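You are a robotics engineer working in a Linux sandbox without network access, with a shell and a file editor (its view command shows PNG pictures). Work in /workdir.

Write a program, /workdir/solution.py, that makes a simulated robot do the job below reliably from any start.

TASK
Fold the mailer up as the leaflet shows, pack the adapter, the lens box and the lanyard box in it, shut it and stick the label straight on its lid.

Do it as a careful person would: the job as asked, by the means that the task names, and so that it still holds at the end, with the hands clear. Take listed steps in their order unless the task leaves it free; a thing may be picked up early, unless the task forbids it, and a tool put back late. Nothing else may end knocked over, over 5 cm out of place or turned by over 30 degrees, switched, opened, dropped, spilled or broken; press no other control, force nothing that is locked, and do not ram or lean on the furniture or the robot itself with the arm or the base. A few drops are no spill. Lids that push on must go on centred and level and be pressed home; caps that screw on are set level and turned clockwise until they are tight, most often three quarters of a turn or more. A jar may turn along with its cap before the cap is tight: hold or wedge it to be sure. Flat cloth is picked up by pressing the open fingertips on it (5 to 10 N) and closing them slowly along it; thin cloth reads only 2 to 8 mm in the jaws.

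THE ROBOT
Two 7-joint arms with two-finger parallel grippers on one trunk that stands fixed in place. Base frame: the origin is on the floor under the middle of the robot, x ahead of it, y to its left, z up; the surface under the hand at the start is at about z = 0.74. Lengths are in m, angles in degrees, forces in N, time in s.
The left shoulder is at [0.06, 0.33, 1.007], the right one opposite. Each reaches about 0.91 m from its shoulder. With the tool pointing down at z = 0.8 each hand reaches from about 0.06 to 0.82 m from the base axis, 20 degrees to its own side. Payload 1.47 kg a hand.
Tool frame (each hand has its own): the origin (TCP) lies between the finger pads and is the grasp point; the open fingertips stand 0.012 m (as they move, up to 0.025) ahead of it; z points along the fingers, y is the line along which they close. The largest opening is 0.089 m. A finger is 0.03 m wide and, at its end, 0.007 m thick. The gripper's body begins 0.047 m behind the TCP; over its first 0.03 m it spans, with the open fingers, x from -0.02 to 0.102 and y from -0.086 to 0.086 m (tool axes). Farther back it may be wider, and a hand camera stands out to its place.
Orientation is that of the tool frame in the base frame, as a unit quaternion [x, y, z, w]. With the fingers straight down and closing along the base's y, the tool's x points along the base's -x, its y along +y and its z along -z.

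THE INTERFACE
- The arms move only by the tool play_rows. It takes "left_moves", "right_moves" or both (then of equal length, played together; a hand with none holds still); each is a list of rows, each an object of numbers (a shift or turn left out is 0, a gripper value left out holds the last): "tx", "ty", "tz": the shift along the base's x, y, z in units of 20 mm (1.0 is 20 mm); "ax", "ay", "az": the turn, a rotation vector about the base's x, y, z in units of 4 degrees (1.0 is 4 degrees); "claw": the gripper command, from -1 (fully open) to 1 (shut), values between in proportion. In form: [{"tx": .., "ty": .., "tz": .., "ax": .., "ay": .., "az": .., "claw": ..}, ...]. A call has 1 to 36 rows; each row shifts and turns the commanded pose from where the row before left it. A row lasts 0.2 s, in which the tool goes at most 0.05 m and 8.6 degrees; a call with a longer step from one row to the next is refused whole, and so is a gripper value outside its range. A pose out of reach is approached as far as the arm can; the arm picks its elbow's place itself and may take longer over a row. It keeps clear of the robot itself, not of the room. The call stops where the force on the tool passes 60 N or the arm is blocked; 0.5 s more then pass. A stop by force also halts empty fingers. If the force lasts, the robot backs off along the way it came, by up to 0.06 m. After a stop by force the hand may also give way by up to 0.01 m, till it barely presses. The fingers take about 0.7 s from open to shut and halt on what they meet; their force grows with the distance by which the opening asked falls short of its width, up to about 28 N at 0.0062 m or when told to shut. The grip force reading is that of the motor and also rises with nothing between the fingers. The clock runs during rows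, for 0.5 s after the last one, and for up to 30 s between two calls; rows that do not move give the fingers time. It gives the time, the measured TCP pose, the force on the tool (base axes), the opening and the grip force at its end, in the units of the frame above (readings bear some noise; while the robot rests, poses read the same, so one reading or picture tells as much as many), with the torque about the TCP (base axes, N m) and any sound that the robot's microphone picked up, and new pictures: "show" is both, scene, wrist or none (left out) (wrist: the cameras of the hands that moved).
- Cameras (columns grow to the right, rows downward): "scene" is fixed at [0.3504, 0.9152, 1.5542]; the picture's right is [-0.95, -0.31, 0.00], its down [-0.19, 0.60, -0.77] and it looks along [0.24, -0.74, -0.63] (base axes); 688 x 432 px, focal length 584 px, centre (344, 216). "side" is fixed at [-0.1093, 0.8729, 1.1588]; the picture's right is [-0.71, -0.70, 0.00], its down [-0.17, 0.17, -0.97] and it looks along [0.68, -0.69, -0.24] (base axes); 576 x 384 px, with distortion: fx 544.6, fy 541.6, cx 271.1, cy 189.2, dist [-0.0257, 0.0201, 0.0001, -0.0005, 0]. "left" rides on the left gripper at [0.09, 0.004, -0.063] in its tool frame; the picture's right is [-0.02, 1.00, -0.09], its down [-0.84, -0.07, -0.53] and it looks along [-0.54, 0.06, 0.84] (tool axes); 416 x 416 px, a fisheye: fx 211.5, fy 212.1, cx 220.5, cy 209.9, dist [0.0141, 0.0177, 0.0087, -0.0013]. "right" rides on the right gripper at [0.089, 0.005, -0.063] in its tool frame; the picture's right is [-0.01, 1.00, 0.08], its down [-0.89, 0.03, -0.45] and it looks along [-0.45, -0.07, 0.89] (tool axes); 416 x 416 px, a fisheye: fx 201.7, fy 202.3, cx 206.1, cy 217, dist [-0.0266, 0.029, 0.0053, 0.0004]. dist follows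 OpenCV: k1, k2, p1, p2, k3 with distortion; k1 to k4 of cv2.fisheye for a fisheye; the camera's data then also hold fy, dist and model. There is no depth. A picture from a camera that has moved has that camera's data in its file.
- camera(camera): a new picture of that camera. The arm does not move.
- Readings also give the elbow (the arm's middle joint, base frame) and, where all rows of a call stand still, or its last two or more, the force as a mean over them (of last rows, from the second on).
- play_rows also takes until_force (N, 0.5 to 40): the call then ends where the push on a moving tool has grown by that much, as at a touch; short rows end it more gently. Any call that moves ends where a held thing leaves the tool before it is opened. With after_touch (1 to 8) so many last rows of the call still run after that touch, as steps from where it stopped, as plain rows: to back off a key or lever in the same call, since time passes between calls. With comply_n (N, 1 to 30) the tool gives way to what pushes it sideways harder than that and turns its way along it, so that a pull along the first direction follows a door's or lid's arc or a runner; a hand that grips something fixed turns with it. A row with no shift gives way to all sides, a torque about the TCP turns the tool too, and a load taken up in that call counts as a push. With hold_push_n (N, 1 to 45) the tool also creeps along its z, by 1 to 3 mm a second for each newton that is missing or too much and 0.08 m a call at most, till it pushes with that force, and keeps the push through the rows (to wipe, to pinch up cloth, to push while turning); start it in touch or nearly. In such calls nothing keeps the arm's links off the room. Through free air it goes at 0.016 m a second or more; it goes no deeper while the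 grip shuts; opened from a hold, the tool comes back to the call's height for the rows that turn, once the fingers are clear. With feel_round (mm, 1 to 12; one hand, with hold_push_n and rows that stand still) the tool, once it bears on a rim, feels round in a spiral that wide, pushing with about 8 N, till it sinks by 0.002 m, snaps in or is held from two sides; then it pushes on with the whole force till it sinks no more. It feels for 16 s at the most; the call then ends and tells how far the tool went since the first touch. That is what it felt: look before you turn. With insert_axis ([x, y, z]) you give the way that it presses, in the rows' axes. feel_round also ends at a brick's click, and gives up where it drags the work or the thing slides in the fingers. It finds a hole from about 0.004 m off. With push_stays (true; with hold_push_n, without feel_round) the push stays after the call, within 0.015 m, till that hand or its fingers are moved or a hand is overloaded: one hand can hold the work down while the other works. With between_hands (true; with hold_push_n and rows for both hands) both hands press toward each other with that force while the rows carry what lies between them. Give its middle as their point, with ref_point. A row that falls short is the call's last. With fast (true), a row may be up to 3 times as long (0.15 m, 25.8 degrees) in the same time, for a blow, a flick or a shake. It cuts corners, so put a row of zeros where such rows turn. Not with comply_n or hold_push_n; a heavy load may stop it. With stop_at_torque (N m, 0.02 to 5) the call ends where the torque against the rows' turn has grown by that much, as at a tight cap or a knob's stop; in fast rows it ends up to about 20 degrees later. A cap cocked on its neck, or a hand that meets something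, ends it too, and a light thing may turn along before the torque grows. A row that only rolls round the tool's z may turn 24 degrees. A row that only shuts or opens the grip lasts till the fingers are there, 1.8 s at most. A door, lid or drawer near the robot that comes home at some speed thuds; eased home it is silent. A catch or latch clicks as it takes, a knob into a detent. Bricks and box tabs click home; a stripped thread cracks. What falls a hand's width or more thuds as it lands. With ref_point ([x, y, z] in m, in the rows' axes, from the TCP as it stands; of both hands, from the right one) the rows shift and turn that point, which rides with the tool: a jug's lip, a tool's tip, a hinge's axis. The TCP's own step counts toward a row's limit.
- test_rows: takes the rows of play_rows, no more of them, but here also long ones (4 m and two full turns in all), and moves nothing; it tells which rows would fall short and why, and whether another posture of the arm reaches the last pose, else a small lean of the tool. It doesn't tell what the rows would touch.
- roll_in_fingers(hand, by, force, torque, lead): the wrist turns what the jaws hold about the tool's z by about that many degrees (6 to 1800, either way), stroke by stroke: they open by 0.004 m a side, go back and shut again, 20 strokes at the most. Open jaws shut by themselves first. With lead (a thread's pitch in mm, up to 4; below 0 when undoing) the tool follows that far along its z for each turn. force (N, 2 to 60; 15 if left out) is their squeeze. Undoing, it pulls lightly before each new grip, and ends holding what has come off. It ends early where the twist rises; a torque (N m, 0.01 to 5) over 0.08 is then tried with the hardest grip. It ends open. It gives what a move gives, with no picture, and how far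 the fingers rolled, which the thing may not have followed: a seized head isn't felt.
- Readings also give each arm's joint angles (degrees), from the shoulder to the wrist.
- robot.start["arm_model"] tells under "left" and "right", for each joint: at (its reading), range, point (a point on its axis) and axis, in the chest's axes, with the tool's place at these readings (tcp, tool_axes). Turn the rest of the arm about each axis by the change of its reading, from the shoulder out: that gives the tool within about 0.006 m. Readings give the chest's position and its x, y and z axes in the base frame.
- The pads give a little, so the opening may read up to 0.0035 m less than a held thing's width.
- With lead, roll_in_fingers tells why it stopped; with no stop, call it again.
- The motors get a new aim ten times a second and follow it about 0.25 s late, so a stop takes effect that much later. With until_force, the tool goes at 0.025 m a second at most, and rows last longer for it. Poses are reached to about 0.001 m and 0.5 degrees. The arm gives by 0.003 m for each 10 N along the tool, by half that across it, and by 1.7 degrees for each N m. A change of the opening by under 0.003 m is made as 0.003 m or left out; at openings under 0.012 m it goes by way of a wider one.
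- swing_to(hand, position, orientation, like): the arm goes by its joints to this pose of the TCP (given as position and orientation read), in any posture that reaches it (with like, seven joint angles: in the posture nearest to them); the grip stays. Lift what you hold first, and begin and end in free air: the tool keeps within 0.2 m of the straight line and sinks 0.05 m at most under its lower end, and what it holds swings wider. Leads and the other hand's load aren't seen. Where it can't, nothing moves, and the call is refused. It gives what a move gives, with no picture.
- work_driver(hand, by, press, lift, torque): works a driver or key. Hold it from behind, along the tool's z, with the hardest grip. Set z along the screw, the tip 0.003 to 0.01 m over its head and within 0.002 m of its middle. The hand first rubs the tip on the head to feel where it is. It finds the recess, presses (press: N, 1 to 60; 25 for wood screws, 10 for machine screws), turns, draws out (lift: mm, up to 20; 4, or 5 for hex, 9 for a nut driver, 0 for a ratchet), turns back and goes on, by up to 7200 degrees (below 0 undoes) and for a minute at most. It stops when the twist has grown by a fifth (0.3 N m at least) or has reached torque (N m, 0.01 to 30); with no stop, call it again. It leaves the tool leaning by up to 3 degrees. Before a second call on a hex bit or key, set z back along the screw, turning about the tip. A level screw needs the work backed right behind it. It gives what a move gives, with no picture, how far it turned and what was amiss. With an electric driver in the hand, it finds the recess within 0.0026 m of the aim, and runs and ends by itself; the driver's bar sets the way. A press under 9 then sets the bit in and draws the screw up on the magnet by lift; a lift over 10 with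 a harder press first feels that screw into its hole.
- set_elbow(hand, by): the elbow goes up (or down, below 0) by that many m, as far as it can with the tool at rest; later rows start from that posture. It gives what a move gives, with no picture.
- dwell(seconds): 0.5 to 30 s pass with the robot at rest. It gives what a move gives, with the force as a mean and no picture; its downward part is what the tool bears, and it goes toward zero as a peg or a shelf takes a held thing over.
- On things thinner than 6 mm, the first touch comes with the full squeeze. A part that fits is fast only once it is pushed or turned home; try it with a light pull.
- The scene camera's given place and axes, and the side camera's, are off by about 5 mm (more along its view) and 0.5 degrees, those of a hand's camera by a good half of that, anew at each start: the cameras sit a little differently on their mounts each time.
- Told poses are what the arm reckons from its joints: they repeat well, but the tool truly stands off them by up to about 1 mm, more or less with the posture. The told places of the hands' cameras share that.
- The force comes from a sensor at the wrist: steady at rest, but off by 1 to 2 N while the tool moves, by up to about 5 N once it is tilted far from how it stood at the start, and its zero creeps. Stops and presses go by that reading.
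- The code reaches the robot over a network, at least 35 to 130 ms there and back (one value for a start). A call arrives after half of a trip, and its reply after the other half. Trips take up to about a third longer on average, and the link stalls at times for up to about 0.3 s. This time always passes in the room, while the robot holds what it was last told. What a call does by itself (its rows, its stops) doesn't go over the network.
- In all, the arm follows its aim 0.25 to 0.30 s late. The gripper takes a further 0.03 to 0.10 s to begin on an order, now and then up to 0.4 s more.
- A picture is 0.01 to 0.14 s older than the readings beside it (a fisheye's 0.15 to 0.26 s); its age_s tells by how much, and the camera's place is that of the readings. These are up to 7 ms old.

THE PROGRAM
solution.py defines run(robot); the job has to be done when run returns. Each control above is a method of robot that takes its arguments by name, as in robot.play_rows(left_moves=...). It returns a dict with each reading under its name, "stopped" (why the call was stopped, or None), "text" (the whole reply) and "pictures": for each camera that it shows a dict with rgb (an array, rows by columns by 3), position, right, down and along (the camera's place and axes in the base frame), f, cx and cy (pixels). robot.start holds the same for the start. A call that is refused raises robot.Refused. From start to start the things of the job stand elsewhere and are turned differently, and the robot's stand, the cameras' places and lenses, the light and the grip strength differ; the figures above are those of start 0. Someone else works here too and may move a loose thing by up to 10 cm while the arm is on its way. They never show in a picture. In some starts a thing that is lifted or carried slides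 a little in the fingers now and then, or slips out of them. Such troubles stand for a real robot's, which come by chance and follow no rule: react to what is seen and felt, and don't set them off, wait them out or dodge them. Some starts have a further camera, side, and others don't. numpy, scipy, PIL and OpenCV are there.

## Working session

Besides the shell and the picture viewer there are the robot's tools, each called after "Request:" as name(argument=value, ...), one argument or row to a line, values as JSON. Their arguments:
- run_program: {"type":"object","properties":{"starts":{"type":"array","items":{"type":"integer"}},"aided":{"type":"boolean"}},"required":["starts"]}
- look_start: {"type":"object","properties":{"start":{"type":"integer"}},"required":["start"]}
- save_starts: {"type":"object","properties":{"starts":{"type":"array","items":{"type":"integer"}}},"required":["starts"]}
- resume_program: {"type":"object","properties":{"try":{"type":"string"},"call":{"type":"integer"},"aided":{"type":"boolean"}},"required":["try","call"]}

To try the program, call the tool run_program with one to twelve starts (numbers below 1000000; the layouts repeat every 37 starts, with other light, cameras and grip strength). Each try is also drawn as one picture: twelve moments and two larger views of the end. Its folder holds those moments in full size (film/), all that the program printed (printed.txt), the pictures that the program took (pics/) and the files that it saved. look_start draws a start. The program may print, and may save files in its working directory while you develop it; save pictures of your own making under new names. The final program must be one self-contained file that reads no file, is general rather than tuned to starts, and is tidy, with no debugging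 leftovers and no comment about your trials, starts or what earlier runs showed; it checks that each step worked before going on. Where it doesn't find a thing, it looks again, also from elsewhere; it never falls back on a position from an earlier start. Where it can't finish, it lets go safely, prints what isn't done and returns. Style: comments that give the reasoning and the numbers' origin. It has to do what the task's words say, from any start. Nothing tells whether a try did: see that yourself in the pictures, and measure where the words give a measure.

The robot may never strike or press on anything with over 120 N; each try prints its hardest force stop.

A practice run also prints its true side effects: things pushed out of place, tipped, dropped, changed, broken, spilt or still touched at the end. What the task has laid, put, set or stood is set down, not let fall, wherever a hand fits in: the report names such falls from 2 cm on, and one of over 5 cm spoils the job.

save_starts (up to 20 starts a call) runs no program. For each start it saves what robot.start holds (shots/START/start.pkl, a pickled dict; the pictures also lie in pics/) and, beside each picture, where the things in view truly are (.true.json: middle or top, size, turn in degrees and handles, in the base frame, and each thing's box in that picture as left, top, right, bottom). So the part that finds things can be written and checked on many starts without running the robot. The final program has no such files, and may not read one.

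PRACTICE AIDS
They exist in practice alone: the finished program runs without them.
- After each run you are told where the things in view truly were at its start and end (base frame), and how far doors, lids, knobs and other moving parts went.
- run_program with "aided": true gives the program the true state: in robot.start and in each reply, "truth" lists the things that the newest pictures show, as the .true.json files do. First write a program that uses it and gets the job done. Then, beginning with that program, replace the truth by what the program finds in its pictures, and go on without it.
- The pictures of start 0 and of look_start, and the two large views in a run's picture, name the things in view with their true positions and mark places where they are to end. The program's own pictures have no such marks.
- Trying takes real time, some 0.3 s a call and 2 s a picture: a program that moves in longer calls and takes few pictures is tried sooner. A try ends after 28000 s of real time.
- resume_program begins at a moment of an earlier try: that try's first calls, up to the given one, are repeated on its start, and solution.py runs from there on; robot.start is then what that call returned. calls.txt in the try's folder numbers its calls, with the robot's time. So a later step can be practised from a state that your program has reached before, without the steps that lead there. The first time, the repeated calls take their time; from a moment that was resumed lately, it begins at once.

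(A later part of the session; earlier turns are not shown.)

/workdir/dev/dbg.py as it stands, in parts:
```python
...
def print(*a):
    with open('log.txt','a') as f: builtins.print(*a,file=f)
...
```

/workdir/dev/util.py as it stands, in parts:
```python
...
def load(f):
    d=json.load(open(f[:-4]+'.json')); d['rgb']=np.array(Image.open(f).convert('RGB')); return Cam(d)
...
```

```bash
cd /workdir && cat src/f_job.py
```

```text
# ---------------------------------------------------------------- the job

DOWN = vec(0, 0, -1)
INWARD = vec(-1, 0, 0)


def arc(first, last, step=10):
    """Angles from just after `first` up to `last`."""
    return np.linspace(first, last, int(abs(last - first) / step) + 2)[1:]


def stay(seconds):
    return Way(rows=round(5 * seconds))


class Job:
    def __init__(self, robot):
        self.robot, self.hands = robot, Hands(robot)
        self.frame = None  # the mailer's
        self.angles = {}  # of its creases
        self.packed = []

    def at(self, side, tip, tool, opening=0.0, **details):
        """A waypoint in the mailer's frame, with +u toward that hand's side."""
        return self.hands.way(HAND[side], self.frame.mirrored(side), tip, tool, opening, **details)

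    def go(self, side, ways, other=None, **options):
        paths = {HAND[side]: ways, HAND[-side]: other}
        return self.hands.move({hand: own for hand, own in paths.items() if own}, **options)

    def on_face(self, side, angles, panel, u, v, tool, **details):
        """The shut fingertips against the outer face of a folded panel."""
        normal = panel_poses(angles)[panel][0] @ UP
        return self.at(side, folded(angles, panel, u, v, -CARD / 2), tool, corner=normal, **details)

    def pressing(self, side, u, v, force, lean=12, z=CARD):
        """Waypoints that set the shut fingertips down and hold the card there."""
        tool = aim(0, lean)
        return [self.at(side, (u, v, z + 14), tool, corner=DOWN),
                self.at(side, (u, v, z), tool, corner=DOWN, rows=2),
                self.at(side, (u, v, z), tool, corner=DOWN, push=force * DOWN, rows=3)]

    def rim_grip(self, side, opening=0.0, lift=0.0, roll=0.0, **details):
        """The jaws astride the front wall; `roll` tips the mailer to this side."""
        u, z, lean = (30, 38, 2) if self.packed else (45, 25, 15)
        tip, tipping = vec(u, -HALF_V - 0.5, z + lift), turn((0, 1, 0), roll)
        pivot = vec(115, 0, 0)
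        return self.at(side, pivot + tipping @ (tip - pivot), tipping @ aim(0, lean, -1), opening, **details)

    def gripping(self, side):
        return [self.rim_grip(side, 32, 55), self.rim_grip(side, 32, rows=3), self.rim_grip(side)]

    def releasing(self, side):
        return [self.rim_grip(side), self.rim_grip(side, 32), self.rim_grip(side, 32, 55)]

    def carry_blank(self, side, frames):
        hand, tool = HAND[side], aim(180)
        self.hands.swing(hand, self.at(side, (231, 0, 110), tool, OPEN))
        self.go(side, [self.at(side, (231, 0, 6), tool, OPEN, rows=4), PAUSE]); self.note('above', side)
        self.go(side, [self.at(side, (231, 0, -0.5), tool, OPEN), self.at(side, (205, 0, -0.5), tool, OPEN, rows=3),
                       Way(opening=76), PAUSE]); self.note('pinched', side)
        ways = [self.at(side, (205, 0, 3), tool, OPEN)._replace(opening=None)]
        for self.frame in frames:
            ways.append(self.at(side, (205, 0, 5), tool, OPEN)._replace(opening=None))
        self.go(side, ways + [PAUSE], stride=20, carrying=True); self.note('carried', side)
        self.go(side, [Way(opening=OPEN), self.at(side, (222, 0, 15), tool, OPEN), self.at(side, (200, 0, 110), aim(180, 15), OPEN)])
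        self.note('dropped', side)

    def fold_front(self, side):
        tool = aim(90, 0, -40)

        def under(angle):
            rim = folded({"front": angle}, "front", 35, -HALF_V - WALL, -CARD / 2)
            return self.at(side, rim + tool @ (-FINGER[0], 0, 14), tool)

        def against(angle, lean, radius, **details):
            return self.on_face(side, {"front": angle}, "front", 35, -HALF_V - radius,
                                aim(90, 0, -lean), **details)

        hold = self.pressing(-side, 45, 25, 35, 20)
        self.go(side, [self.at(side, (35, -140, 40), tool), self.at(side, (35, -135, -35), tool), under(-10)],
                [self.at(-side, (45, 25, 70), aim(0, 20))] + hold); self.note('under', side)
        self.go(side, [under(angle) for angle in arc(-10, 50)]
                + [against(angle, 40, 44) for angle in arc(55, 110, 14)]
                + [against(125, 32, 47), against(138, 25, 50),
                   against(142, 25, 50, push=vec(0, 9, -33), rows=3), stay(4)]); self.note('pressed', side)
        self.go(side, [against(138, 25, 50, rows=2), against(110, 30, 50), against(80, 35, 50),
                       self.at(side, (60, -110, 70), tool)])
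        self.go(-side, hold[1::-1] + [self.at(-side, (45, 0, 80), aim(0, 15))]); self.note('front', side)

    def fold_back(self, side):
        def crank(angle, radius=178, u=55, lean=(53, 0), **details):
            return self.on_face(side, {"back": angle}, "back", u, HALF_V + radius, aim(180, *lean), **details)

        tool = aim(180, 53)
        self.go(-side, self.gripping(-side) + [self.rim_grip(-side, roll=17, rows=5)],
                [self.at(side, (150, 225, 90), tool)]); self.note('rolled', side)
        self.go(side, [self.at(side, (125, 225, 18), tool), self.at(side, (58, 225, 18), tool, rows=3)]); self.note('under', side)
        hold = self.pressing(-side, 45, -20, 30)
        self.go(-side, [self.rim_grip(-side, rows=4)] + self.releasing(-side)[1:]); self.note('down', side)
        self.go(-side, [self.at(-side, (45, -15, 75), aim(0, 12), rows=3)] + hold); self.note('held', side)
        self.go(side, [crank(angle) for angle in arc(10, 95)] + [stay(2)]); self.note('95', side)
        self.go(side, [crank(angle) for angle in arc(95, 42, 14)]); self.note('42', side)
        beside = self.pressing(-side, 185, 0, 30)
        self.go(-side, hold[1::-1] + beside)
        self.go(side, [crank(angle) for angle in arc(42, 92)]
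                + [crank(110, 170, 50, (50, 18)), crank(125, 140, 45, (40, 25)),
                   crank(132, 100, 40, (30, 25)), crank(136, 50, 35, (20, 25)),
                   crank(142, 50, 35, (20, 25), push=vec(0, -9, -33), rows=3), stay(4)]); self.note('pressed', side)
        self.go(side, [crank(136, 50, 35, (20, 25), rows=2), crank(110, 52, 45, (35, 30)),
                       self.at(side, (70, 90, 70), aim(180, 45, 30)), self.at(side, (110, 150, 90), aim(180, 45, 15)),
                       self.at(side, (190, 110, 110), aim(180, 35)), self.at(side, (190, 0, 110), aim(180, 30))])
        self.go(-side, beside[1::-1] + [self.at(-side, (185, -30, 85), aim(0, 15))]); self.note('back', side)

    def fold_ears(self, side):
        give = 40 * cos(self.angles["back"])
        front, behind, back = aim(180, 35), aim(205, 50, -15), aim(165, 55, -15)

        def tips(tool, *places):
            return [self.at(side, (u, v, 26), tool) for u, v in places]

        self.go(side, [self.at(side, (130, -88, 80), front)] + tips(front, (122, -88)))
        self.go(side, tips(front, (122, -35), (114, -21), (95, -16), (79, -18), (73, -25)) + [stay(2.4)], stride=18); self.note('front ear', side)
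        self.go(side, tips(front, (125, -22)) + tips(behind, (160, 0), (160, 92), (124, 92)))
        self.go(side, tips(behind, (122, 35), (114, 22)) + tips(back, (95, 15), (79, 19 + give), (72, 26 + give)) + [stay(2.4)], stride=18); self.note('back ear', side)
        self.go(side, tips(back, (90, 22), (130, 22)) + [self.at(side, (190, 0, 110), aim(180, 30))]); self.note('ears', side)

    def lid_grip(self, side, u=70, v=HALF_V, opening=0.0, **details):
        return self.at(side, (u, v, 120 + (u - 70) / 4), aim(0, 55), opening, **details)

    def raise_side(self, side):
        def lifting(u, z, lean, **details):
            tool = aim(180, lean)
            return self.at(side, vec(u, -10, z) - FINGER[0] * tool[:, 0], tool, **details)

        self.go(side, [lifting(240, 100, 48), lifting(235, 38, 53, rows=4), lifting(190, 37, 53, rows=3)],
                [self.rim_grip(-side, roll=12, rows=4)]); self.note('under', side)
        self.go(side, [lifting(182, 44, 53, rows=4), lifting(148, 82, 50, rows=3), lifting(90, 102, 40, rows=3), stay(2)],
                [self.rim_grip(-side, rows=4), self.rim_grip(-side, push=8 * DOWN)]); self.note('90', side)
        self.go(side, [lifting(160, 95, 35), lifting(200, 100, 25)])

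    def roll_side(self, side):
        def astride(u, z, opening, lean=0, **details):
            return self.at(side, (u, -6, z), aim(-90, lean) @ turn((0, 1, 0), -8), opening, pad=INWARD, **details)

        self.go(side, [self.at(side, (215, -15, 100), aim(180)), astride(205, 66, 56)])
        self.go(side, [astride(175, 74, 56), astride(140, 95, 56), astride(107, 103, 56), astride(72, 92, 56)], stride=18); self.note('45', side)
        self.go(side, [astride(53, 66, 56, -4), astride(53, 50, 52, -9), astride(57, 30, 46, -14)], stride=12); self.note('130', side)
        self.go(side, [astride(69, 21, 34, -14), astride(79, 22, 19, -9), astride(87.5, 26, 6, -2), PAUSE], stride=5); self.note('in', side)
        self.go(side, [astride(87.5, 19, 6, -2, rows=3), PAUSE]); self.note('seat', side)
        self.go(side, [astride(76, 22, 30, rows=2), astride(76, 75, 30), astride(88, 75, 0, -8)]); self.note('up', side)
        self.go(side, [astride(88, 63, 0, -8, rows=2), astride(88, 62, 0, -8, push=18 * DOWN, rows=3), stay(2)]); self.note('home', side)
        self.go(side, [astride(88, 72, 0, -8, rows=2), astride(110, 120, 0)]); self.note('off', side)
        self.go(side, [self.at(side, (190, -20, 120), aim(-120)), self.at(side, (190, 0, 110), aim(180, 30))]); self.note('look', side)

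    def fold_wing(self, side):
        start, rest = folded(self.angles, "lid", 82.3, 140)[1], 50

        def jaws(u, v, z=80, lean=60, opening=45, **details):
            return self.at(side, (u, v, z), aim(180, lean), opening, pad=vec(0, -1, 0), **details)

        self.go(side, [jaws(185, rest, 100, 50), jaws(165, start + 32, 84), jaws(120, start + 32)]); self.note('behind', side)
        self.go(side, [jaws(120, 26)], stride=12); self.note('30', side)
        self.go(side, [jaws(113, 14)], stride=12); self.note('60', side)
        self.go(side, [jaws(98, rest - 34, 90, 65)], stride=12); self.note('90', side)
        self.go(side, [jaws(76, rest - 28, 101, 70, 40)], stride=12); self.note('120', side)
        self.go(side, [jaws(58, rest - 22, 106, 75, 28), jaws(50, rest - 14, 106, 75, 16)], stride=12); self.note('swept', side)
        self.go(side, [jaws(46, rest - 8.5, 106, 75, 5, rows=3), stay(4)]); self.note('held', side)
        self.go(side, [jaws(58, rest - 30, 106, 75, 40), jaws(90, rest - 32, 106, 70), jaws(190, rest - 40, 110, 50)], stride=25); self.note('wing', side)

    def backstop(self, side):
        tool, forward = aim(90, 45, 25), vec(0, -1, 0)
        return [self.at(side, (150, 80, 90), tool), self.at(side, (45, 62, 24), tool, corner=forward),
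                self.at(side, (25, HALF_V - 1, 20), tool, corner=forward, rows=3)]

    def crease_tuck(self, side):
        def pinch(lid, tuck, opening=0.0, u=62, v=226, **details):
            angles = dict(back=90, lid=lid, tuck=tuck)
            tool = panel_poses(angles)["tuck"][0] @ np.array([[0, 0, -1], [-1, 0, 0], [0, 1, 0]])
            return self.at(side, folded(angles, "tuck", u, v), tool, opening, **details)

        lid, tuck = self.angles.get("lid", 0), self.angles.get("tuck", 0)
        self.hands.swing(HAND[side], self.at(side, (180, 40, 220), aim(0, 80)))
        self.go(side, [pinch(lid, tuck, 45, 130), pinch(lid, tuck, 45, rows=3), pinch(lid, tuck)]); self.note('pinched', side)
        self.go(side, [pinch(angle / 6, angle) for angle in arc(0, 95, 8)]); self.note('tuck', side)
        self.go(side, [pinch(angle, 95) for angle in arc(16, 25, 8)] + [stay(2)]); self.note('tuck', side)
        self.go(side, [pinch(angle, 120 - angle) for angle in arc(25, 40, 5)] + [PAUSE]); self.note('lid', side)
        self.go(side, [pinch(angle, 120 - angle) for angle in arc(40, 50, 5)] + [stay(2)]); self.note('lid', side)
        self.off_tuck(side, pinch)

    def off_tuck(self, side, pinch):
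        self.go(side, [pinch(30, 56, rows=4), pinch(30, 56, 36), pinch(30, 56, 36, 62, 272, rows=2), pinch(30, 56, 36, 130, 280)]); self.note('off', side)

    def shut_lid(self, side):
        def astride(lid, tuck, down, lean, opening, clear=0.0, **details):
            spot = folded(dict(back=90, lid=lid, tuck=tuck), "tuck", 0, 194.5 + down, -CARD / 2 - clear)
            return self.at(side, spot, aim(180, 0, lean), opening, pad=vec(0, -1, 0), **details)

        def on_lid(lid, opening, lean, **details):
            spot = folded({"back": 90, "lid": lid}, "lid", 0, 194.5 - 38, -CARD / 2)
            return self.at(side, spot, aim(180, 0, lean), opening, pad=vec(0, 1, 0), **details)

        self.go(side, [self.at(side, (110, -20, 175), aim(180, 15), 60), astride(26, 52, 39, 0, 60, 18),
                       astride(33, 58, 40, 0, 56, rows=3), PAUSE]); self.note('on', side)
        self.go(side, [astride(39, 72, 39, 0, 54), astride(42, 87, 38, 0, 54), PAUSE], stride=6); self.note('85', side)
        self.go(side, [astride(44, 103, 37, -2, 50), astride(46, 120, 36, -11, 41), PAUSE], stride=6); self.note('114', side)
        self.go(side, [astride(54, 120, 36, -19, 41), astride(62, 118, 35, -24, 41), PAUSE], stride=6); self.note('in', side)
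        self.go(side, [on_lid(68, 41, -17), on_lid(74, 42, -10), on_lid(80, 45, -4), PAUSE], stride=4); self.note('80', side)
        self.go(side, [on_lid(84, 64, 0, rows=4), on_lid(93, 64, 0), PAUSE], stride=4); self.note('home', side)
        self.go(side, [on_lid(85, 64, 0, rows=2), self.at(side, (0, -38, 110), aim(180), 64), self.at(side, (170, 0, 120), aim(180, 30), 64)]); self.note('shut', side)
```

```bash
cd /workdir && cat mk.sh lg.sh dev/aid.py dev/dbg.py dev/x7.py dev/x9.py dev/x10.py dev/x11.py dev/x12.py dev/geom.py dev/util.py dev/mont.py dev/summ.py dev/top.py
```

```text
#!/bin/bash
# usage: mk.sh dev/xN.py ...
cd /workdir; cat src/*.py dev/armstart.py dev/dbg.py "$@" > solution.py && python -c "exec(open('/workdir/solution.py').read())"
#!/bin/bash
cd /workdir; for d in $(ls -d runs/*|tail -${1:-1}); do echo "== $d"; cat $d/log.txt | sed 's/ [LR][FB]E=\(89\|90\)//g; s/ [LR][A-Z][A-Z]=1\b//g; s/ [LR]OW=90//g; s/ [LR]IW=8[45]//g; s/ [LR]WT=9[45]//g; s/\[ */[/g; s/  */ /g; s/; the commanded pose is now.*//' | cut -c1-250; done; date
class Aided(Job):
    guard=14; both=False
    def note(s,label,side=None):
        if side:
            SPY.camera(camera=HAND[side])
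            if s.both: f=SPY.fresh; SPY.camera(camera=HAND[-side]); SPY.fresh|=f
        rep(label)
        F=SPY.frame()
        if s.guard and (np.linalg.norm(F.origin-s.frame.origin)>s.guard or abs(wrap(F.yaw-s.frame.yaw))>s.guard/2): raise SystemExit
    def locate(s,side):
        SPY.camera(camera=HAND[side]); s.frame=SPY.frame(); s.angles=SPY.angles()
def begin(robot):
    global SPY,H
    SPY=Spy(robot); J=Aided(SPY); H=J.hands
    for c in ('scene','left','right'):
        if 'mailer' in SPY.T: break
        SPY.camera(camera=c)
    if SPY.last['clock']>1: SPY.z0=740.0
    SPY.T.setdefault('mailer',dict(centre=[0.473,-0.03,0.741],yaw=-94,foot_top_z=[0.74,0.743]))
    J.frame=SPY.frame(); return J
def swap(J,s):
    "s is to work, -s (which worked) to hold"
    J.go(s,J.releasing(s)+[J.at(s,(60,-70,120),aim(0,10)),J.at(s,(190,-70,120),aim(0,10))],[J.at(-s,(220,-40,130),aim(180,30))])
    H.swing(HAND[s],J.at(s,(190,0,110),aim(180,30))); H.swing(HAND[-s],J.at(-s,(190,-70,120),aim(0,15))); J.locate(s); hold(J,s)
def hold(J,s):
    J.go(-s,[J.at(-s,(60,-65,110),aim(0,10),32)]+J.gripping(-s)+[J.rim_grip(-s,push=7*DOWN)]); J.locate(s)
def let_go(J,s,opening,back):
    h=HAND[s]; t=H.tool(h); p=H.position(h)
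    J.go(s,[Way(p,t,rows=2),Way(opening=opening),Way(p-back*t[:,2])])
# ---- dev only
import builtins, time, pickle
np.set_printoptions(precision=1,suppress=True,linewidth=200)
def print(*a):
    with open('log.txt','a') as f: builtins.print(*a,file=f)
SHORT={'front wall':'F','back wall':'B','lid':'lid','tuck flap':'tuck'}
def short(n):
    n=n[7:]
    return SHORT.get(n) or ''.join(w[0] for w in n.split()).upper()
def myname(n):
    n=n[7:]
    return n.replace('wall top','top').replace(' wall','').replace(' flap','').replace('lid wing','wing')
class Spy:
    def __init__(s,robot):
        s.r=robot; s.start=dict(robot.start); s.start.setdefault('arm_model',ARM_START['arm_model']); s.Refused=robot.Refused
        s.n=0; s.T={}; s.fresh=set(); s.take(robot.start); s.rec=[]; s.last=s.start
        if 'left_position' not in s.start: s.start.update(s.dwell(seconds=0.5))
    def take(s,r):
        s.fresh=set()
        for t in r.get('truth') or []: s.T[t['name']]=t; s.fresh.add(t['name'])
    def __getattr__(s,name):
        def f(**kw):
            r=getattr(s.r,name)(**kw); s.n+=1; s.take(r)
            if 'clock' in r: s.last=r
            if r.get('stopped') and 'as much as was asked' not in r['stopped']: print(f'  [{s.n}] STOP',r['stopped'][:150])
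            ex=[l for l in r['text'].split('\n') if not l.startswith(('left_','right_','left joints','right joints','chest','clock','stop','taken'))]
            if ex: print(f'  [{s.n}] {name}:',str(ex)[:400])
            return r
        return f
    def state(s,all=False):
        m=s.T.get('mailer',{})
        return f"M{m.get('centre')} y{m.get('yaw')} t{m.get('tilt')} "+' '.join(f"{short(n)}={t['now']:.0f}" for n,t in sorted(s.T.items()) if 'now' in t and abs(t['now'])>0.9 and (all or n in s.fresh))
    def angles(s): return {myname(n):t['now'] for n,t in s.T.items() if 'now' in t}
    def frame(s):
        m=s.T['mailer']; o=1000*np.array(m['centre']); 
        if not 'z0' in s.__dict__: s.z0=1000*m['foot_top_z'][0]
        o[2]=s.z0; return Frame(o,m['yaw'])
def rep(label):
    r=SPY.last; F=SPY.frame() if SPY.T else Frame([0,0,0],-90); out=[]
    for h in HANDS:
        R=Rotation.from_quat(r[h+'_orientation']).as_matrix(); w=1000*r[h+'_gripper_width']
        out+=[h[0].upper(),np.round(F.local(1000*np.array(r[h+'_position'])+R[:,2]*finger_length(w))).astype(int),f'w{w:.0f}',np.array(r[h+'_ft_force'])@F.axes]
    print(SPY.n,r['clock'],label,*out,SPY.state())
def run(robot):
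    J=begin(robot); F=J.frame; G=Frame([510,-25,F.origin[2]],-93.3)
    J.carry_blank(1,[Frame(F.origin+(G.origin-F.origin)*t,F.yaw+(G.yaw-F.yaw)*t) for t in np.linspace(0,1,4)[1:]]); J.locate(1)
    H.swing('right',J.at(1,(90,25,120),aim(0,20))); H.swing('left',J.at(-1,(80,-100,120),aim(90,0,-40)))
    J.fold_front(-1); H.swing('left',J.at(-1,(190,60,130),aim(180,35))); J.locate(-1)
    J.fold_back(-1); J.locate(-1)
    for s in (-1,1):
        J.go(-s,J.gripping(-s)+[J.rim_grip(-s,push=6*DOWN)]); J.locate(s)
        J.fold_ears(s); J.roll_side(s)
        J.go(-s,J.releasing(-s)+[J.at(-s,(190,-40,120),aim(0,10))])
        if s<0:
            H.swing('right',J.at(1,(190,0,110),aim(180,30))); H.swing('left',J.at(-1,(150,-50,120),aim(0,15))); J.locate(1)
    J.note('end',1)
def run(robot):
    J=begin(robot); J.locate(-1)
    J.roll_side(-1)
    let_go(J,1,50,100); J.go(1,[J.at(1,(220,-20,140),aim(0,30))])
    H.swing('right',J.at(1,(190,0,110),aim(180,30))); H.swing('left',J.at(-1,(190,-70,120),aim(0,15))); J.locate(1); hold(J,1)
    assert SPY.angles()['left top']>80
    J.fold_ears(1); J.raise_side(1); J.locate(1); J.roll_side(1)
    J.go(-1,J.releasing(-1)); J.packed=[1]; hold(J,1)
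    J.fold_wing(1)
def run(robot):
    J=begin(robot); J.packed=[1]; J.guard=30; J.locate(1); J.locate(-1)
    b=J.backstop(1)
    J.both=True
    J.shut_lid(-1); J.go(1,b[::-1]); SPY.camera(camera='scene'); J.locate(1); print(SPY.state(True))
def run(robot):
    J=begin(robot); J.guard=0; SPY.camera(camera='scene'); SPY.camera(camera='right')
    def note(t):
        SPY.camera(camera='right'); l=SPY.T['label']; print(SPY.n,t,G.local(H.fingertips('right')),H.opening('right'),H.force('right')@G.axes,'   label',G.local(1000*np.array(l['centre'])),l['yaw']-G.yaw,l['tilt'],l['foot_top_z'],G.local(1000*np.array(SPY.T['label feeder']['centre']))-(0,53,37))
    l=SPY.T['label']; print(time.time())
    G=Frame(np.r_[1000*np.array(l['centre'][:2]),SPY.z0],l['yaw'])
    def w(a,v,z,o=0,**k): return H.way('right',G,(0,v,75.3+z),aim(0,0,a-90),o,**k)
    H.swing('right',w(35,-80,45,20))
    J.go(1,[w(15,-50,10,20),w(3,-45,1,20),w(3,-9,0.5,20,rows=3),PAUSE]); note('at')
    J.go(1,[w(3,-9,0.5,0,rows=3),PAUSE]); note('pinched'); f0=H.force('right')
    for v in (-25,-40,-55,-70,-85,-9):
        J.go(1,[w(3,v,0.5),PAUSE],stride=8); note(f' draw {v}')
    def tw(r,z=0.5,v=-9,**k): return H.way('right',G,(0,v,75.3+z),from_rotvec(r)@aim(0,0,-87),0,**k)
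    for r in ((0,8,0),(0,-8,0),(0,0,0)):
        J.go(1,[tw(r,rows=3),PAUSE]); note(f' roll {r}'); print(H.reply['right_ft_torque']@G.axes*1000)
    for d in (12,20,30):
        J.go(1,[w(3,-9-d,0.5),w(3,-9,0.5),PAUSE],fast=True); note(f' tug {d}')
    for d in (12,20,30):
        J.go(1,[w(3,-9,d),w(3,-9,0.5),PAUSE],fast=True); note(f' tug up {d}')
    J.go(1,[w(3,-14,5,rows=3),PAUSE]); note('lift')
def run(robot):
    J=begin(robot); J.guard=0; SPY.camera(camera='scene'); SPY.camera(camera='right')
    G=Frame([602,-355,740],-123)
    def note(t):
        SPY.camera(camera='right'); l=SPY.T['label']; f=SPY.T['label feeder']; print(SPY.n,t,G.local(H.fingertips('right')),H.opening('right'),H.force('right')@G.axes,H.reply['right_ft_torque']@G.axes*1000,'   label',G.local(1000*np.array(l['centre'])),l['yaw']-G.yaw,l['tilt'],'feeder',G.local(1000*np.array(f['centre'])),f['yaw']-G.yaw,f['tilt'])
    t=aim(0,0,-62); w=partial(H.way,'right',G)
    H.command['right']=w((0,-24,105),aim(0,0,-72),0)
    st=H._steps('right',[w((0,-80,125),t)],18)
    J.go(1,[st[0],PAUSE],carrying=True); note('')
    J.go(1,[stay(4)],carrying=True); note('still')
    for st in H._steps('right',[w((0,-80,125),t)],4):
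        if np.linalg.norm(H.force('right'))<3: break
        s=J.go(1,[st,PAUSE],carrying=True); note('')
        if s: break
"design-time clearance checks"
import sys
for f in ('a_head','b_arm','c_model'): exec(open(f'/workdir/src/{f}.py').read())
def _box(x0,x1,y0,y1,z0,z1,st=3):
    g=[np.linspace(a,b,int(abs(b-a)/st)+2) for a,b in((x0,x1),(y0,y1),(z0,z1))]
    P=np.stack(np.meshgrid(*g,indexing='ij'),-1); m=np.ones(P.shape[:3],bool); m[1:-1,1:-1,1:-1]=False
    return P[m]
def _link(a,b,hx,r):
    return np.vstack([_box(-hx,hx,p[0]-r,p[0]+r,p[1]-r,p[1]+r,4) for p in np.linspace(a,b,10)])
def gripper(w):
    zt=finger_length(w); G={}; h=w/2
    el=(51+35*(w/OPEN)**0.8-5, -44-26*w/OPEN)
    for s,n in((1,'+'),(-1,'-')):
        G['finger'+n]=np.vstack([_box(-15,15,h,h+6.5,zt-12,zt),_box(-15.5,15.5,h,h+12.5,zt-42,zt-12)])*[1,s,1]
        G['link'+n]=np.vstack([_link((h+8,zt-46),(h+22,zt-62),13,5),_link((h+8,zt-46),(20,-85),13,5),_link((h+22,zt-62),el,7,5),_link(el,(45,-88),7,5)])*[1,s,1]
    B=_box(-1,1,-51,51,-145,-42,4); B=_box(-30,30,-51,51,-145,-42,4); B[:,0]*=(22+15*(-42-B[:,2])/103)/30; G['body']=B
    a,z=np.meshgrid(np.arange(0,360,6),np.arange(-290,-144,4)); G['wrist']=np.stack([42*cos(a),42*sin(a),z],-1).reshape(-1,3)
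    G['cam']=np.vstack([_box(-13,13,-13,13,-13,13)@turn((0,1,0),30)+[97,4,-74]]+[_box(-4,4,-4,4,-4,4)+p for p in np.linspace([35,4,-125],[90,4,-80],12)])
    G['box']=_box(-57,-32,-17,17,-122,-82)
    return G
def poly_dist(P,poly):
    A=poly[:,:2];B=np.roll(A,-1,0);p=P[:,None,:2];d=B-A
    t=np.clip(((p-A)*d).sum(-1)/(d*d).sum(-1),0,1); e=np.linalg.norm(p-A-t[...,None]*d,axis=-1).min(1)
    c=((A[:,1]>p[...,1])!=(B[:,1]>p[...,1]))&(p[...,0]<A[:,0]+(p[...,1]-A[:,1])*d[:,0]/np.where(d[:,1]==0,1e-9,d[:,1]))
    e[c.sum(1)%2==1]=0
    return np.hypot(e,np.maximum(np.abs(P[:,2]-CARD/2)-CARD/2,0))
def place(tip,tool,w,pad=None):
    side=0 if pad is None else np.sign(np.array(pad)@tool[:,1])
    p=np.array(tip)-tool@vec(0,side*w/2,finger_length(w))
    return {k:v@tool.T+p for k,v in gripper(w).items()}
def clear(angles,tip,tool,w,pad=None,lim=15):
    G=place(tip,tool,w,pad); poses=panel_poses(angles); out=[]
    for k,P in G.items():
        if P[:,2].min()<lim: out.append((P[:,2].min(),k,'table'))
        for n,pn in PANELS.items():
            R,t=poses[n]; Q=(P-t)@R; Q=Q[np.abs(Q[:,2])<lim+3]
            if len(Q):
                d=poly_dist(Q,pn.outline).min()
                if d<lim: out.append((d,k,n))
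    return ', '.join(f'{k}/{n} {d:.0f}' for d,k,n in sorted(out))
np.set_printoptions(precision=1,suppress=True,linewidth=200)
def pdist(angles,name,G):
    R,t=panel_poses(angles)[name]; Q=(np.vstack(list(G.values()))-t)@R; Q=Q[np.abs(Q[:,2])<10]
    return poly_dist(Q,PANELS[name].outline).min() if len(Q) else 9
def sweep(angles,name,wps,step=1,n=8,lim=8):
    "pushes panel `name` along the waypoints (tip,tool,w)"
    angles=dict(angles); last=wps[0]
    for wp in wps:
        for t in np.linspace(0,1,n+1)[1:]:
            tip=np.array(last[0])*(1-t)+np.array(wp[0])*t; tool=from_rotvec(t*turn_between(last[1],wp[1]))@last[1]; w=last[2]*(1-t)+wp[2]*t
            G=place(tip,tool,w); k=0
            while pdist(angles,name,G)<0.4 and k<60: angles[name]=angles.get(name,0)+step; k+=1
        last=wp; print(wp[0],name,angles.get(name,0),'|',clear(angles,*wp,lim=lim))
    return angles
from lib0 import *
import glob,json
from PIL import Image
def load(f):
    d=json.load(open(f[:-4]+'.json')); d['rgb']=np.array(Image.open(f).convert('RGB')); return Cam(d)
def grid(out,u0,u1,v0,v1,sc,step=10):
    out=np.ascontiguousarray(out); g=out.copy()
    for u in range(int(np.ceil(u0/step))*step,int(u1),step):
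        x=int(round((u-u0)*sc)); cv2.line(g,(x,0),(x,out.shape[0]),(0,0,255) if u%50 else (255,0,0),1)
    for v in range(int(np.ceil(v0/step))*step,int(v1),step):
        y=int(round((v1-v)*sc)); cv2.line(g,(0,y),(out.shape[1],y),(0,0,255) if v%50 else (255,0,0),1)
    out=cv2.addWeighted(out,0.75,g,0.25,0)
    for u in range(int(np.ceil(u0/step))*step,int(u1),step): cv2.putText(out,str(u),(int((u-u0)*sc)-8,10),0,0.35,(255,0,0))
    for v in range(int(np.ceil(v0/step))*step,int(v1),step): cv2.putText(out,str(v),(0,int((v1-v)*sc)+3),0,0.35,(255,0,0))
    return out
import sys,glob,json
from PIL import Image, ImageDraw
import numpy as np
def mont(fs,out,cols=3,scale=1.0,crop=None):
    ims=[]
    for f in fs:
        im=Image.open(f).convert('RGB') if isinstance(f,str) else Image.fromarray(f)
        if crop: im=im.crop(crop)
        if scale!=1: im=im.resize((int(im.width*scale),int(im.height*scale)),Image.LANCZOS)
        if isinstance(f,str): ImageDraw.Draw(im).text((3,3),f.split('/')[-1],fill=(255,0,0))
        ims.append(im)
    w=max(i.width for i in ims);h=max(i.height for i in ims)
    M=Image.new('RGB',(w*min(cols,len(ims)),h*((len(ims)+cols-1)//cols)))
    for i,im in enumerate(ims): M.paste(im,(w*(i%cols),h*(i//cols)))
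    M.save(out)
if __name__=='__main__':
    import argparse
    a=argparse.ArgumentParser();a.add_argument('fs',nargs='+');a.add_argument('-o',default='/workdir/tmp/a.png');a.add_argument('-c',type=int,default=3);a.add_argument('-s',type=float,default=1);a.add_argument('-b',default=None)
    a=a.parse_args(); mont(a.fs,a.o,a.c,a.s,tuple(map(int,a.b.split(','))) if a.b else None)
import json,pickle,glob,sys
import numpy as np
def truth(s):
    T={}
    for f in glob.glob(f'/workdir/shots/{s}/pics/*.true.json'):
        for t in json.load(open(f))['things']: T[t['name']]=t
    return T
if __name__=='__main__':
  names=set()
  for s in range(20):
    T=truth(s); names|=set(T)
    st=pickle.load(open(f'/workdir/shots/{s}/start.pkl','rb'))
    print(s,'L',st['left_position'],'R',st['right_position'],list(st['pictures']), st['pictures']['scene']['position'])
    for n in T:
        if 'size' in T[n] and 'centre' in T[n]: print('   ',n,T[n]['centre'],T[n]['size'],T[n]['yaw'],T[n]['tilt'])
  print(names)
import sys; sys.path.insert(0,'/workdir/dev')
from util import *; from summ import truth; from mont import mont
ims=[]
for s in sys.argv[1:]:
    T=truth(s); z=T['mailer']['foot_top_z'][0]; c=load(f'/workdir/shots/{s}/pics/000_scene.png')
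    X,Y=np.meshgrid(np.arange(1.0,0.28,-0.003),np.arange(0.7,-0.7,-0.003),indexing='ij')
    im=np.ascontiguousarray(c.sample(np.stack([X,Y,X*0+z],-1)))
    for x in (0.4,0.6,0.8):
        for y in np.arange(-0.6,0.61,0.2): cv2.circle(im,(int((0.7-y)/0.003),int((1-x)/0.003)),1,(255,0,0),-1)
    l=T['label']; a=np.radians(l['yaw']); u=np.array([np.cos(a),np.sin(a)]); v=np.array([-u[1],u[0]]); ce=np.array(l['centre'][:2])+0.053*v
    P=np.array([ce+0.06*(i*u+j*v) for i,j in((1,1),(1,-1),(-1,-1),(-1,1))]); cv2.polylines(im,[np.stack([(0.7-P[:,1])/0.003,(1-P[:,0])/0.003],-1).astype(np.int32)],True,(0,255,0))
    cv2.putText(im,s,(5,20),0,0.7,(255,0,0),2); ims.append(im)
mont(ims,'/workdir/tmp/a.png',3)
```

View /workdir/start0/pics/000_scene.png

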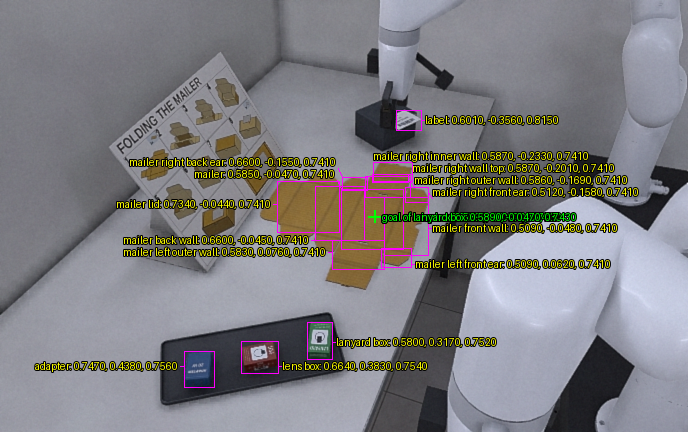

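```bash
cd /workdir && ls runs | tail -22; for d in runs/040* runs/043* runs/046*; do echo "== $d"; cat $d/log.txt | sed 's/\[ */[/g; s/  */ /g' | cut -c1-210; done
```

```text
028_start0
029_start0
030_start0
031_start0
032_start0
033_start0
034_start0
035_start0
036_start0
037_start0
038_start0
038_start1
039_start0
040_start0
041_start0
042_start15
042_start31
043_start15
043_start31
044_start31
045_start0
046_start0
== runs/040_start0
7 [3.7 -37.7 101.6] 1.6 [1.9 3. -12.8] [-339.7 -339.8 -130. ] label [3.7 -16.7 96. ] 2.0 9 feeder [2.3 27.7 46. ] 2.0 9
9 [-0.9 -51.5 114.6] 0.3 [0.2 -0.7 0. ] [8.4 5.4 -20. ] label [-0.9 -28. 111. ] 2.0 4 feeder [1.8 8.3 37. ] 3.0 0
11 [0.5 -65.8 119.8] 0.3 [0.4 -0.6 0. ] [5.9 27.7 10. ] label [1.7 -43. 117. ] 3.0 2 feeder [1.8 8.3 37. ] 3.0 0
13 [-0.2 -80. 124.7] 0.3 [0.6 -0.7 0. ] [5.9 27.7 30. ] label [1. -56.6 120. ] 3.0 6 feeder [1.8 8.3 37. ] 3.0 0
15 [-11.6 -93.2 123.5] 0.3 [0.6 -0.7 0.1] [3.4 49.9 40. ] label [-11.4 -70.6 118. ] 4.0 9 feeder [1.8 8.3 37. ] 3.0 0
17 [-22.2 -106.4 123.4] 0.3 [0.5 -0.6 0. ] [14.3 33.1 20. ] label [-22.9 -84. 117. ] 6.0 12 feeder [1.8 8.3 37. ] 3.0 0
19 [-33.3 -119.3 122.3] 0.3 [0.5 -0.8 0.2] [0.4 36.1 10. ] label [-35. -96.7 115. ] 8.0 14 feeder [1.8 8.3 37. ] 3.0 0
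21 [-45.2 -132.6 121.5] 0.3 [0.4 -0.6 -0.1] [22.7 38.6 0. ] label [-46.5 -110.1 113. ] 9.0 17 feeder [1.8 8.3 37. ] 3.0 0
23 [-56.6 -145.7 120.6] 0.3 [0.5 -0.6 0.1] [-8. 30.6 10. ] label [-58.9 -124.1 112. ] 11.0 17 feeder [1.8 8.3 37. ] 3.0 0
25 [-67.7 -159. 119.2] 0.3 [0.5 -0.8 -0.1] [44.9 41.1 0. ] label [-71. -136.7 111. ] 13.0 17 feeder [1.8 8.3 37. ] 3.0 0
27 [-79.2 -172.5 118.2] 0.3 [0.5 -0.6 0.1] [8.8 41.5 20. ] label [-83.4 -150.7 110. ] 15.0 17 feeder [1.8 8.3 37. ] 3.0 0
29 [-90.4 -186.1 117.8] 0.3 [0.6 -0.4 -0.2] [34. 57.8 30. ] label [-94.9 -164.2 109. ] 17.0 17 feeder [1.8 8.3 37. ] 3.0 0
31 [-101.7 -199.9 116.5] 0.3 [0.7 -0.9 -0.2] [56.2 60.3 20. ] label [-107.3 -178.2 108. ] 19.0 18 feeder [1.8 8.3 37. ] 3.0 0
33 [-112.8 -213.1 115.9] 0.3 [0.5 -0.8 -0.1] [44.9 41.1 10. ] label [-118.8 -191.6 107. ] 20.0 18 feeder [1.8 8.3 37. ] 3.0 0
35 [-123.6 -226.3 114.9] 0.3 [0.7 -0.6 0.2] [-13.4 39. 30. ] label [-130.3 -205.1 106. ] 22.0 18 feeder [1.8 8.3 37. ] 3.0 0
37 [-135.1 -240.2 113.7] 0.3 [0.6 -0.8 0. ] [34. 57.8 10. ] label [-142.7 -219.1 105. ] 24.0 18 feeder [1.8 8.3 37. ] 3.0 0
== runs/043_start15
1799074765.9697294
5 at [0. -19.2 75.7] 19.900000000000002 [2.2 -2.2 1. ] label [0. 0. 75.] 0.0 0 [0.821, 0.822] [0.592, -0.147, 0.783]
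7 pinched [0.1 -19.8 76. ] 0.4 [2.8 -3.9 1.8] label [0. 0. 76.] 0.0 0 [0.821, 0.823] [0.592, -0.147, 0.783]
[-14.6 -0.4 5.2] [40.6 40.2 1.3 84.9 -1.3 38.2 0.6]
[-15.6 14.3 39.5]
12 pull 5 [6.7 -20.3 76.1] 0.4 [11.6 7.6 1.1] label [8. -0.6 76. ] -3.0 0 [0.821, 0.823] [0.598, -0.157, 0.783]
14 pull 10 [5.2 -24.3 76.3] 0.4 [10.1 9.7 1. ] label [8. -4.2 76. ] -6.0 0 [0.821, 0.823] [0.597, -0.161, 0.783]
16 pull 15 [3.8 -27.2 76. ] 0.4 [9.9 13.4 0.3] label [7.7 -6.4 76. ] -8.0 0 [0.821, 0.823] [0.595, -0.164, 0.783]
18 pull 20 [2.5 -30.6 76.3] 0.4 [9.2 17. -1. ] label [6.9 -9.5 76. ] -10.0 0 [0.821, 0.823] [0.593, -0.167, 0.783]
20 pull 25 [0.9 -34.2 76.5] 0.8 [8.6 19.7 -1.8] label [6.9 -13.1 76. ] -12.0 0 [0.821, 0.823] [0.591, -0.169, 0.783]
22 pull 35 [-1.6 -42.9 76.4] 0.4 [5.4 22.8 -2.1] label [5.2 -19.2 76. ] -15.0 0 [0.821, 0.823] [0.586, -0.175, 0.783]
24 pull 45 [-3.5 -53.4 78.1] 0.8 [2.7 19.2 -3.7] label [5.4 -24.2 77. ] -17.0 0 [0.821, 0.825] [0.583, -0.18, 0.783]
26 pull 60 [0.4 -79.5 76.1] 0.4 [2.2 -2.1 1.1] label [11.4 -47.5 75. ] -20.0 1 [0.82, 0.822] [0.59, -0.175, 0.783]
== runs/043_start31
1799074766.722883
5 at [-0.1 -19.2 76.1] 20.1 [1.2 0.4 0. ] label [0. 0. 75.] 0.0 0 [0.82, 0.821] [0.577, -0.228, 0.782]
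7 pinched [0.5 -19.5 75.8] 0.3 [2.6 -2.4 0.3] label [0. 0. 76.] 0.0 0 [0.82, 0.822] [0.577, -0.228, 0.782]
[-14. 0.4 5.2] [45.7 50.4 1.7 67.4 -2. 45.3 1.2]
[-19.6 21.4 37.7]
12 lift 5 [3.6 -18.1 76.9] 0.3 [8.5 6.5 -12.7] label [3.9 1.7 77. ] -1.0 0 [0.82, 0.824] [0.579, -0.231, 0.782]
14 lift 10 [3.7 -17.3 80.7] 2.0 [10.7 13.3 -19.9] label [2.9 2.1 80. ] -1.0 0 [0.82, 0.829] [0.579, -0.232, 0.782]
16 lift 15 [3.7 -18.7 83.7] 2.7 [11.2 9.9 -22.2] label [3.9 1.7 83. ] -3.0 1 [0.821, 0.835] [0.579, -0.235, 0.782]
18 lift 20 [0.3 -19.3 99.5] 0.3 [1.5 0.2 0.1] label [2. 2.4 98. ] -2.0 3 [0.837, 0.848] [0.579, -0.235, 0.782]
== runs/046_start0
7 [3.4 -37.8 101.9] 1.6 [2.3 3.1 -13. ] [-328.4 -320.6 -110. ] label [3.7 -16.7 96. ] 2.0 9 feeder [1.7 28.5 46. ] 2.0 9
9 still [3.4 -37.9 102. ] 1.6 [3.1 2.5 -12.5] [-311.6 -309.7 -30. ] label [3.7 -16.7 96. ] 2.0 9 feeder [1.7 28.5 46. ] 2.0 9
11 [2.9 -41.5 103. ] 1.9 [1.8 2.5 -12.6] [-299.8 -254.3 -50. ] label [3.1 -19.5 97. ] 2.0 10 feeder [0.8 24.4 46. ] 2.0 10
13 [2.5 -44.7 105. ] 1.9 [2.3 1.7 -12. ] [-297.3 -276.6 0. ] label [3.1 -23.1 99. ] 2.0 11 feeder [1.3 20. 47. ] 2.0 11
15 [2.1 -47.4 107.2] 1.9 [2.1 1.5 -12. ] [-297.8 -312.6 40. ] label [2.5 -25.8 101. ] 2.0 12 feeder [0.5 15.8 48. ] 2.0 12
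17 [1.4 -50.8 109.2] 1.9 [2.2 2.3 -12.4] [-330. -226.2 120. ] label [1.6 -30. 102. ] 2.0 13 feeder [0.4 12.2 49. ] 2.0 13
19 [1.1 -53.9 110.9] 1.9 [2.4 2.2 -12.6] [-320.4 -351.2 130. ] label [1. -32.7 103. ] 2.0 13 feeder [-0.5 8. 50. ] 2.0 13
21 [0.8 -57.7 112.3] 1.9 [1.4 3. -13. ] [-364. -284.1 140. ] label [0.9 -36.3 104. ] 2.0 14 feeder [-1.3 3.9 50. ] 2.0 14
23 [0.2 -60.4 113.9] 1.9 [1.4 2.4 -13. ] [-286.9 -329.4 80. ] label [0.4 -39.1 105. ] 2.0 15 feeder [-1.4 0.3 51. ] 2.0 15
25 [0.2 -63.9 116.8] 1.9 [1.2 1.8 -12.3] [-281.9 -373.8 60. ] label [0.3 -42.7 107. ] 3.0 16 feeder [-1.7 -4.7 52. ] 3.0 16
27 [-0.7 -66.9 117.3] 2.4 [0.9 1.9 -12.6] [-278.9 -360. 120. ] label [-0.3 -45.5 108. ] 2.0 16 feeder [-2.3 -7.5 52. ] 2.0 16
29 [-0.5 -71.4 119.3] 2.4 [0.6 1.7 -12.2] [-290.3 -379.3 130. ] label [-0.6 -50.5 109. ] 3.0 17 feeder [-2.1 -13.3 53. ] 3.0 17
31 [-0.9 -74.5 120.2] 2.4 [0.6 1.8 -12.6] [-283.9 -315.6 330. ] label [-1.2 -53.2 110. ] 3.0 17 feeder [-2.7 -16.1 53. ] 3.0 17
33 [-0.7 -77.7 121.4] 2.4 [-0.4 2. -12.9] [-273.5 -368.4 310. ] label [-0.4 -56.3 111. ] 3.0 18 feeder [-3. -21. 53.] 3.0 17
```

```bash
cd /workdir && python - <<'E'
import json
for t in json.load(open('shots/0/pics/000_scene.true.json'))['things']:
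    if 'mailer ' not in t['name'] or 'inside' in t['name']: print(t)
d=json.load(open('shots/0/pics/000_scene.true.json')); print({k:v for k,v in d.items() if k!='things'})
E
ls runs/040_start0 runs/040_start0/pics | head -60; cat runs/035_start0/log.txt | sed 's/\[ */[/g; s/  */ /g' | cut -c1-210
```

```text
{'name': 'mailer', 'centre': [0.585, -0.047, 0.741], 'size': [0.186, 0.093, 0.003], 'yaw': -89.0, 'tilt': 0, 'foot_top_z': [0.74, 0.743], 'box': [341, 189, 403, 249]}
{'name': 'adapter', 'centre': [0.747, 0.438, 0.756], 'size': [0.041, 0.054, 0.025], 'yaw': 23.0, 'tilt': 0, 'foot_top_z': [0.744, 0.769], 'box': [184, 351, 214, 387]}
{'name': 'mailer inside', 'top': [0.589, -0.047, 0.743], 'size': [0.142, 0.066], 'yaw': -89.0}
{'name': 'lens box', 'centre': [0.664, 0.383, 0.754], 'size': [0.038, 0.055, 0.021], 'yaw': 123.0, 'tilt': 0, 'foot_top_z': [0.744, 0.764], 'box': [241, 341, 278, 373]}
{'name': 'lanyard box', 'centre': [0.58, 0.317, 0.752], 'size': [0.038, 0.066, 0.018], 'yaw': 15.0, 'tilt': 0, 'foot_top_z': [0.744, 0.761], 'box': [307, 322, 332, 359]}
{'name': 'label', 'centre': [0.601, -0.356, 0.815], 'size': [0.08, 0.06, 0.0], 'yaw': -122.0, 'tilt': 0, 'foot_top_z': [0.815, 0.816], 'box': [396, 110, 421, 130]}
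{'time_s': 0.0}
runs/040_start0:
calls.txt
film
film.png
log.txt
pics
printed.txt
solution.py

runs/040_start0/pics:
278_right.json
278_right.png
279_scene.json
279_scene.png
280_left.json
280_left.png
281_right.json
281_right.png
282_scene.json
282_scene.png
283_right.json
283_right.png
285_right.json
285_right.png
287_right.json
287_right.png
289_right.json
289_right.png
291_right.json
291_right.png
293_right.json
293_right.png
295_right.json
295_right.png
297_right.json
297_right.png
299_right.json
299_right.png
301_right.json
301_right.png
303_right.json
303_right.png
305_right.json
305_right.png
307_right.json
307_right.png
309_right.json
309_right.png
312_right.json
312_right.png
314_right.json
314_right.png
316_right.json
316_right.png
[22.7 -0.5 -4.2 148.8 -105.8 44.9 -125.8]
7 332.5 at L [-119 10 120] w0 [-0.2 -0.2 -0.3] R [305 133 75] w26 [0.1 -0.9 0.1] M[0.473, -0.03, 0.741] y-94.0 t0 B=91 F=89 LIW=85 LLW=99 LOW=90 LWT=94 lid=92 RLW=91 ROW=90 RWT=95 tuck=88
 label [315.2 151.4 75. ] -29.0 0 [0.815, 0.816]
[17.7 18.8 -0.7 142.2 -123.5 60.3 -106.2]
10 334.8 pinched L [-119 10 120] w0 [0. -0.2 -0.2] R [305 134 78] w0 [1.4 -3.2 5.8] M[0.473, -0.03, 0.741] y-94.0 t0 B=91 F=89 LIW=85 LLW=99 LOW=90 LWT=94 lid=92 RLW=91 ROW=90 RWT=95 tuck=88
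 label [315.1 152.4 78. ] -29.0 0 [0.815, 0.821]
13 337.1 lifted L [-119 11 119] w0 [-0.2 -0.3 -0.1] R [305 129 97] w2 [2.1 3.3 -13.3] M[0.473, -0.03, 0.741] y-94.0 t0 B=91 F=89 LIW=85 LOW=90 LWT=94 lid=92 RIW=84 RLW=91 ROW=90 RWT=95 tuck=88
 label [316.5 147.4 93. ] -28.0 8 [0.825, 0.841]
 [14] STOP stopped in row 11 (right hand): the held thing left the tool; the commanded pose is now the measured one
16 339.8 over L [-119 10 120] w0 [-0.2 -0.2 -0.1] R [102 16 116] w0 [0. -0.7 0.2] M[0.473, -0.03, 0.741] y-94.0 t0 F=89 LIW=85 LOW=90 LWT=94 lid=92 RFE=89 RIW=84 RLW=91 ROW=90 RWT=95 tuck=88
 label [199.3 -11.1 31. ] 156.0 40 [0.74, 0.803]
[30.8 1. 14.1 149.6 -103. 50.8 -122.6]
19 341.6 84 L [-120 10 120] w0 [0. -0.5 0.2] R [15 -15 84] w0 [0.1 -0.8 -0.1] M[0.473, -0.03, 0.741] y-94.0 t0 B=91 F=89 LOW=90 LWT=94 lid=92 RFE=89 RIW=84 RLW=91 ROW=90 RWT=95 tuck=88
 label [204.2 -10.8 21. ] 167.0 44 [0.74, 0.783]
22 343.3 69 L [-119 10 120] w0 [-0.1 -0.2 0. ] R [14 -18 69] w0 [0.2 -1. 0. ] M[0.473, -0.03, 0.741] y-94.0 t0 B=91 F=89 LOW=90 LWT=94 lid=92 RFE=89 RIW=84 RLW=91 ROW=90 RWT=95 tuck=88
 label [204.2 -10.8 21. ] 167.0 44 [0.74, 0.783]
25 346.6 tacked L [15 21 61] w0 [-0.7 -1.2 8.4] R [14 -19 69] w0 [0.2 -1. 0.2] M[0.474, -0.031, 0.741] y-94.0 t0 B=91 F=89 LIW=85 LWT=94 lid=92 RFE=89 RIW=84 RLW=91 ROW=90 RWT=95 tuck=88
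 label [204.2 -10.8 21. ] 167.0 44 [0.74, 0.783]
28 349.1 off L [15 21 61] w0 [-0.8 -1.2 8.6] R [14 -47 76] w14 [0.1 -0.6 0.1] M[0.474, -0.031, 0.741] y-94.0 t0 B=91 F=89 LIW=85 LWT=94 lid=92 RFE=89 RIW=84 RLW=91 ROW=90 RWT=95 tuck=88
 label [204.2 -10.8 21. ] 167.0 44 [0.74, 0.783]
 [29] play_rows: ['right hand out of reach, approached as far as the arm can: row 6 (row 6: joint 7 at its end (1 is at the shoulder); short by 0.028 m and 7.0 degrees)']
32 354.3 look L [-62 -2 124] w0 [-0.4 -0.5 -0.2] R [164 -71 138] w14 [-0. -0.8 0.1] M[0.473, -0.029, 0.741] y-94.0 t0 B=91 F=89 LIW=85 LOW=90 LWT=94 lid=92 RIW=84 RLW=91 ROW=90 RWT=95 tuck=88
 label [204.2 -10.8 21. ] 167.0 44 [0.74, 0.783]
```

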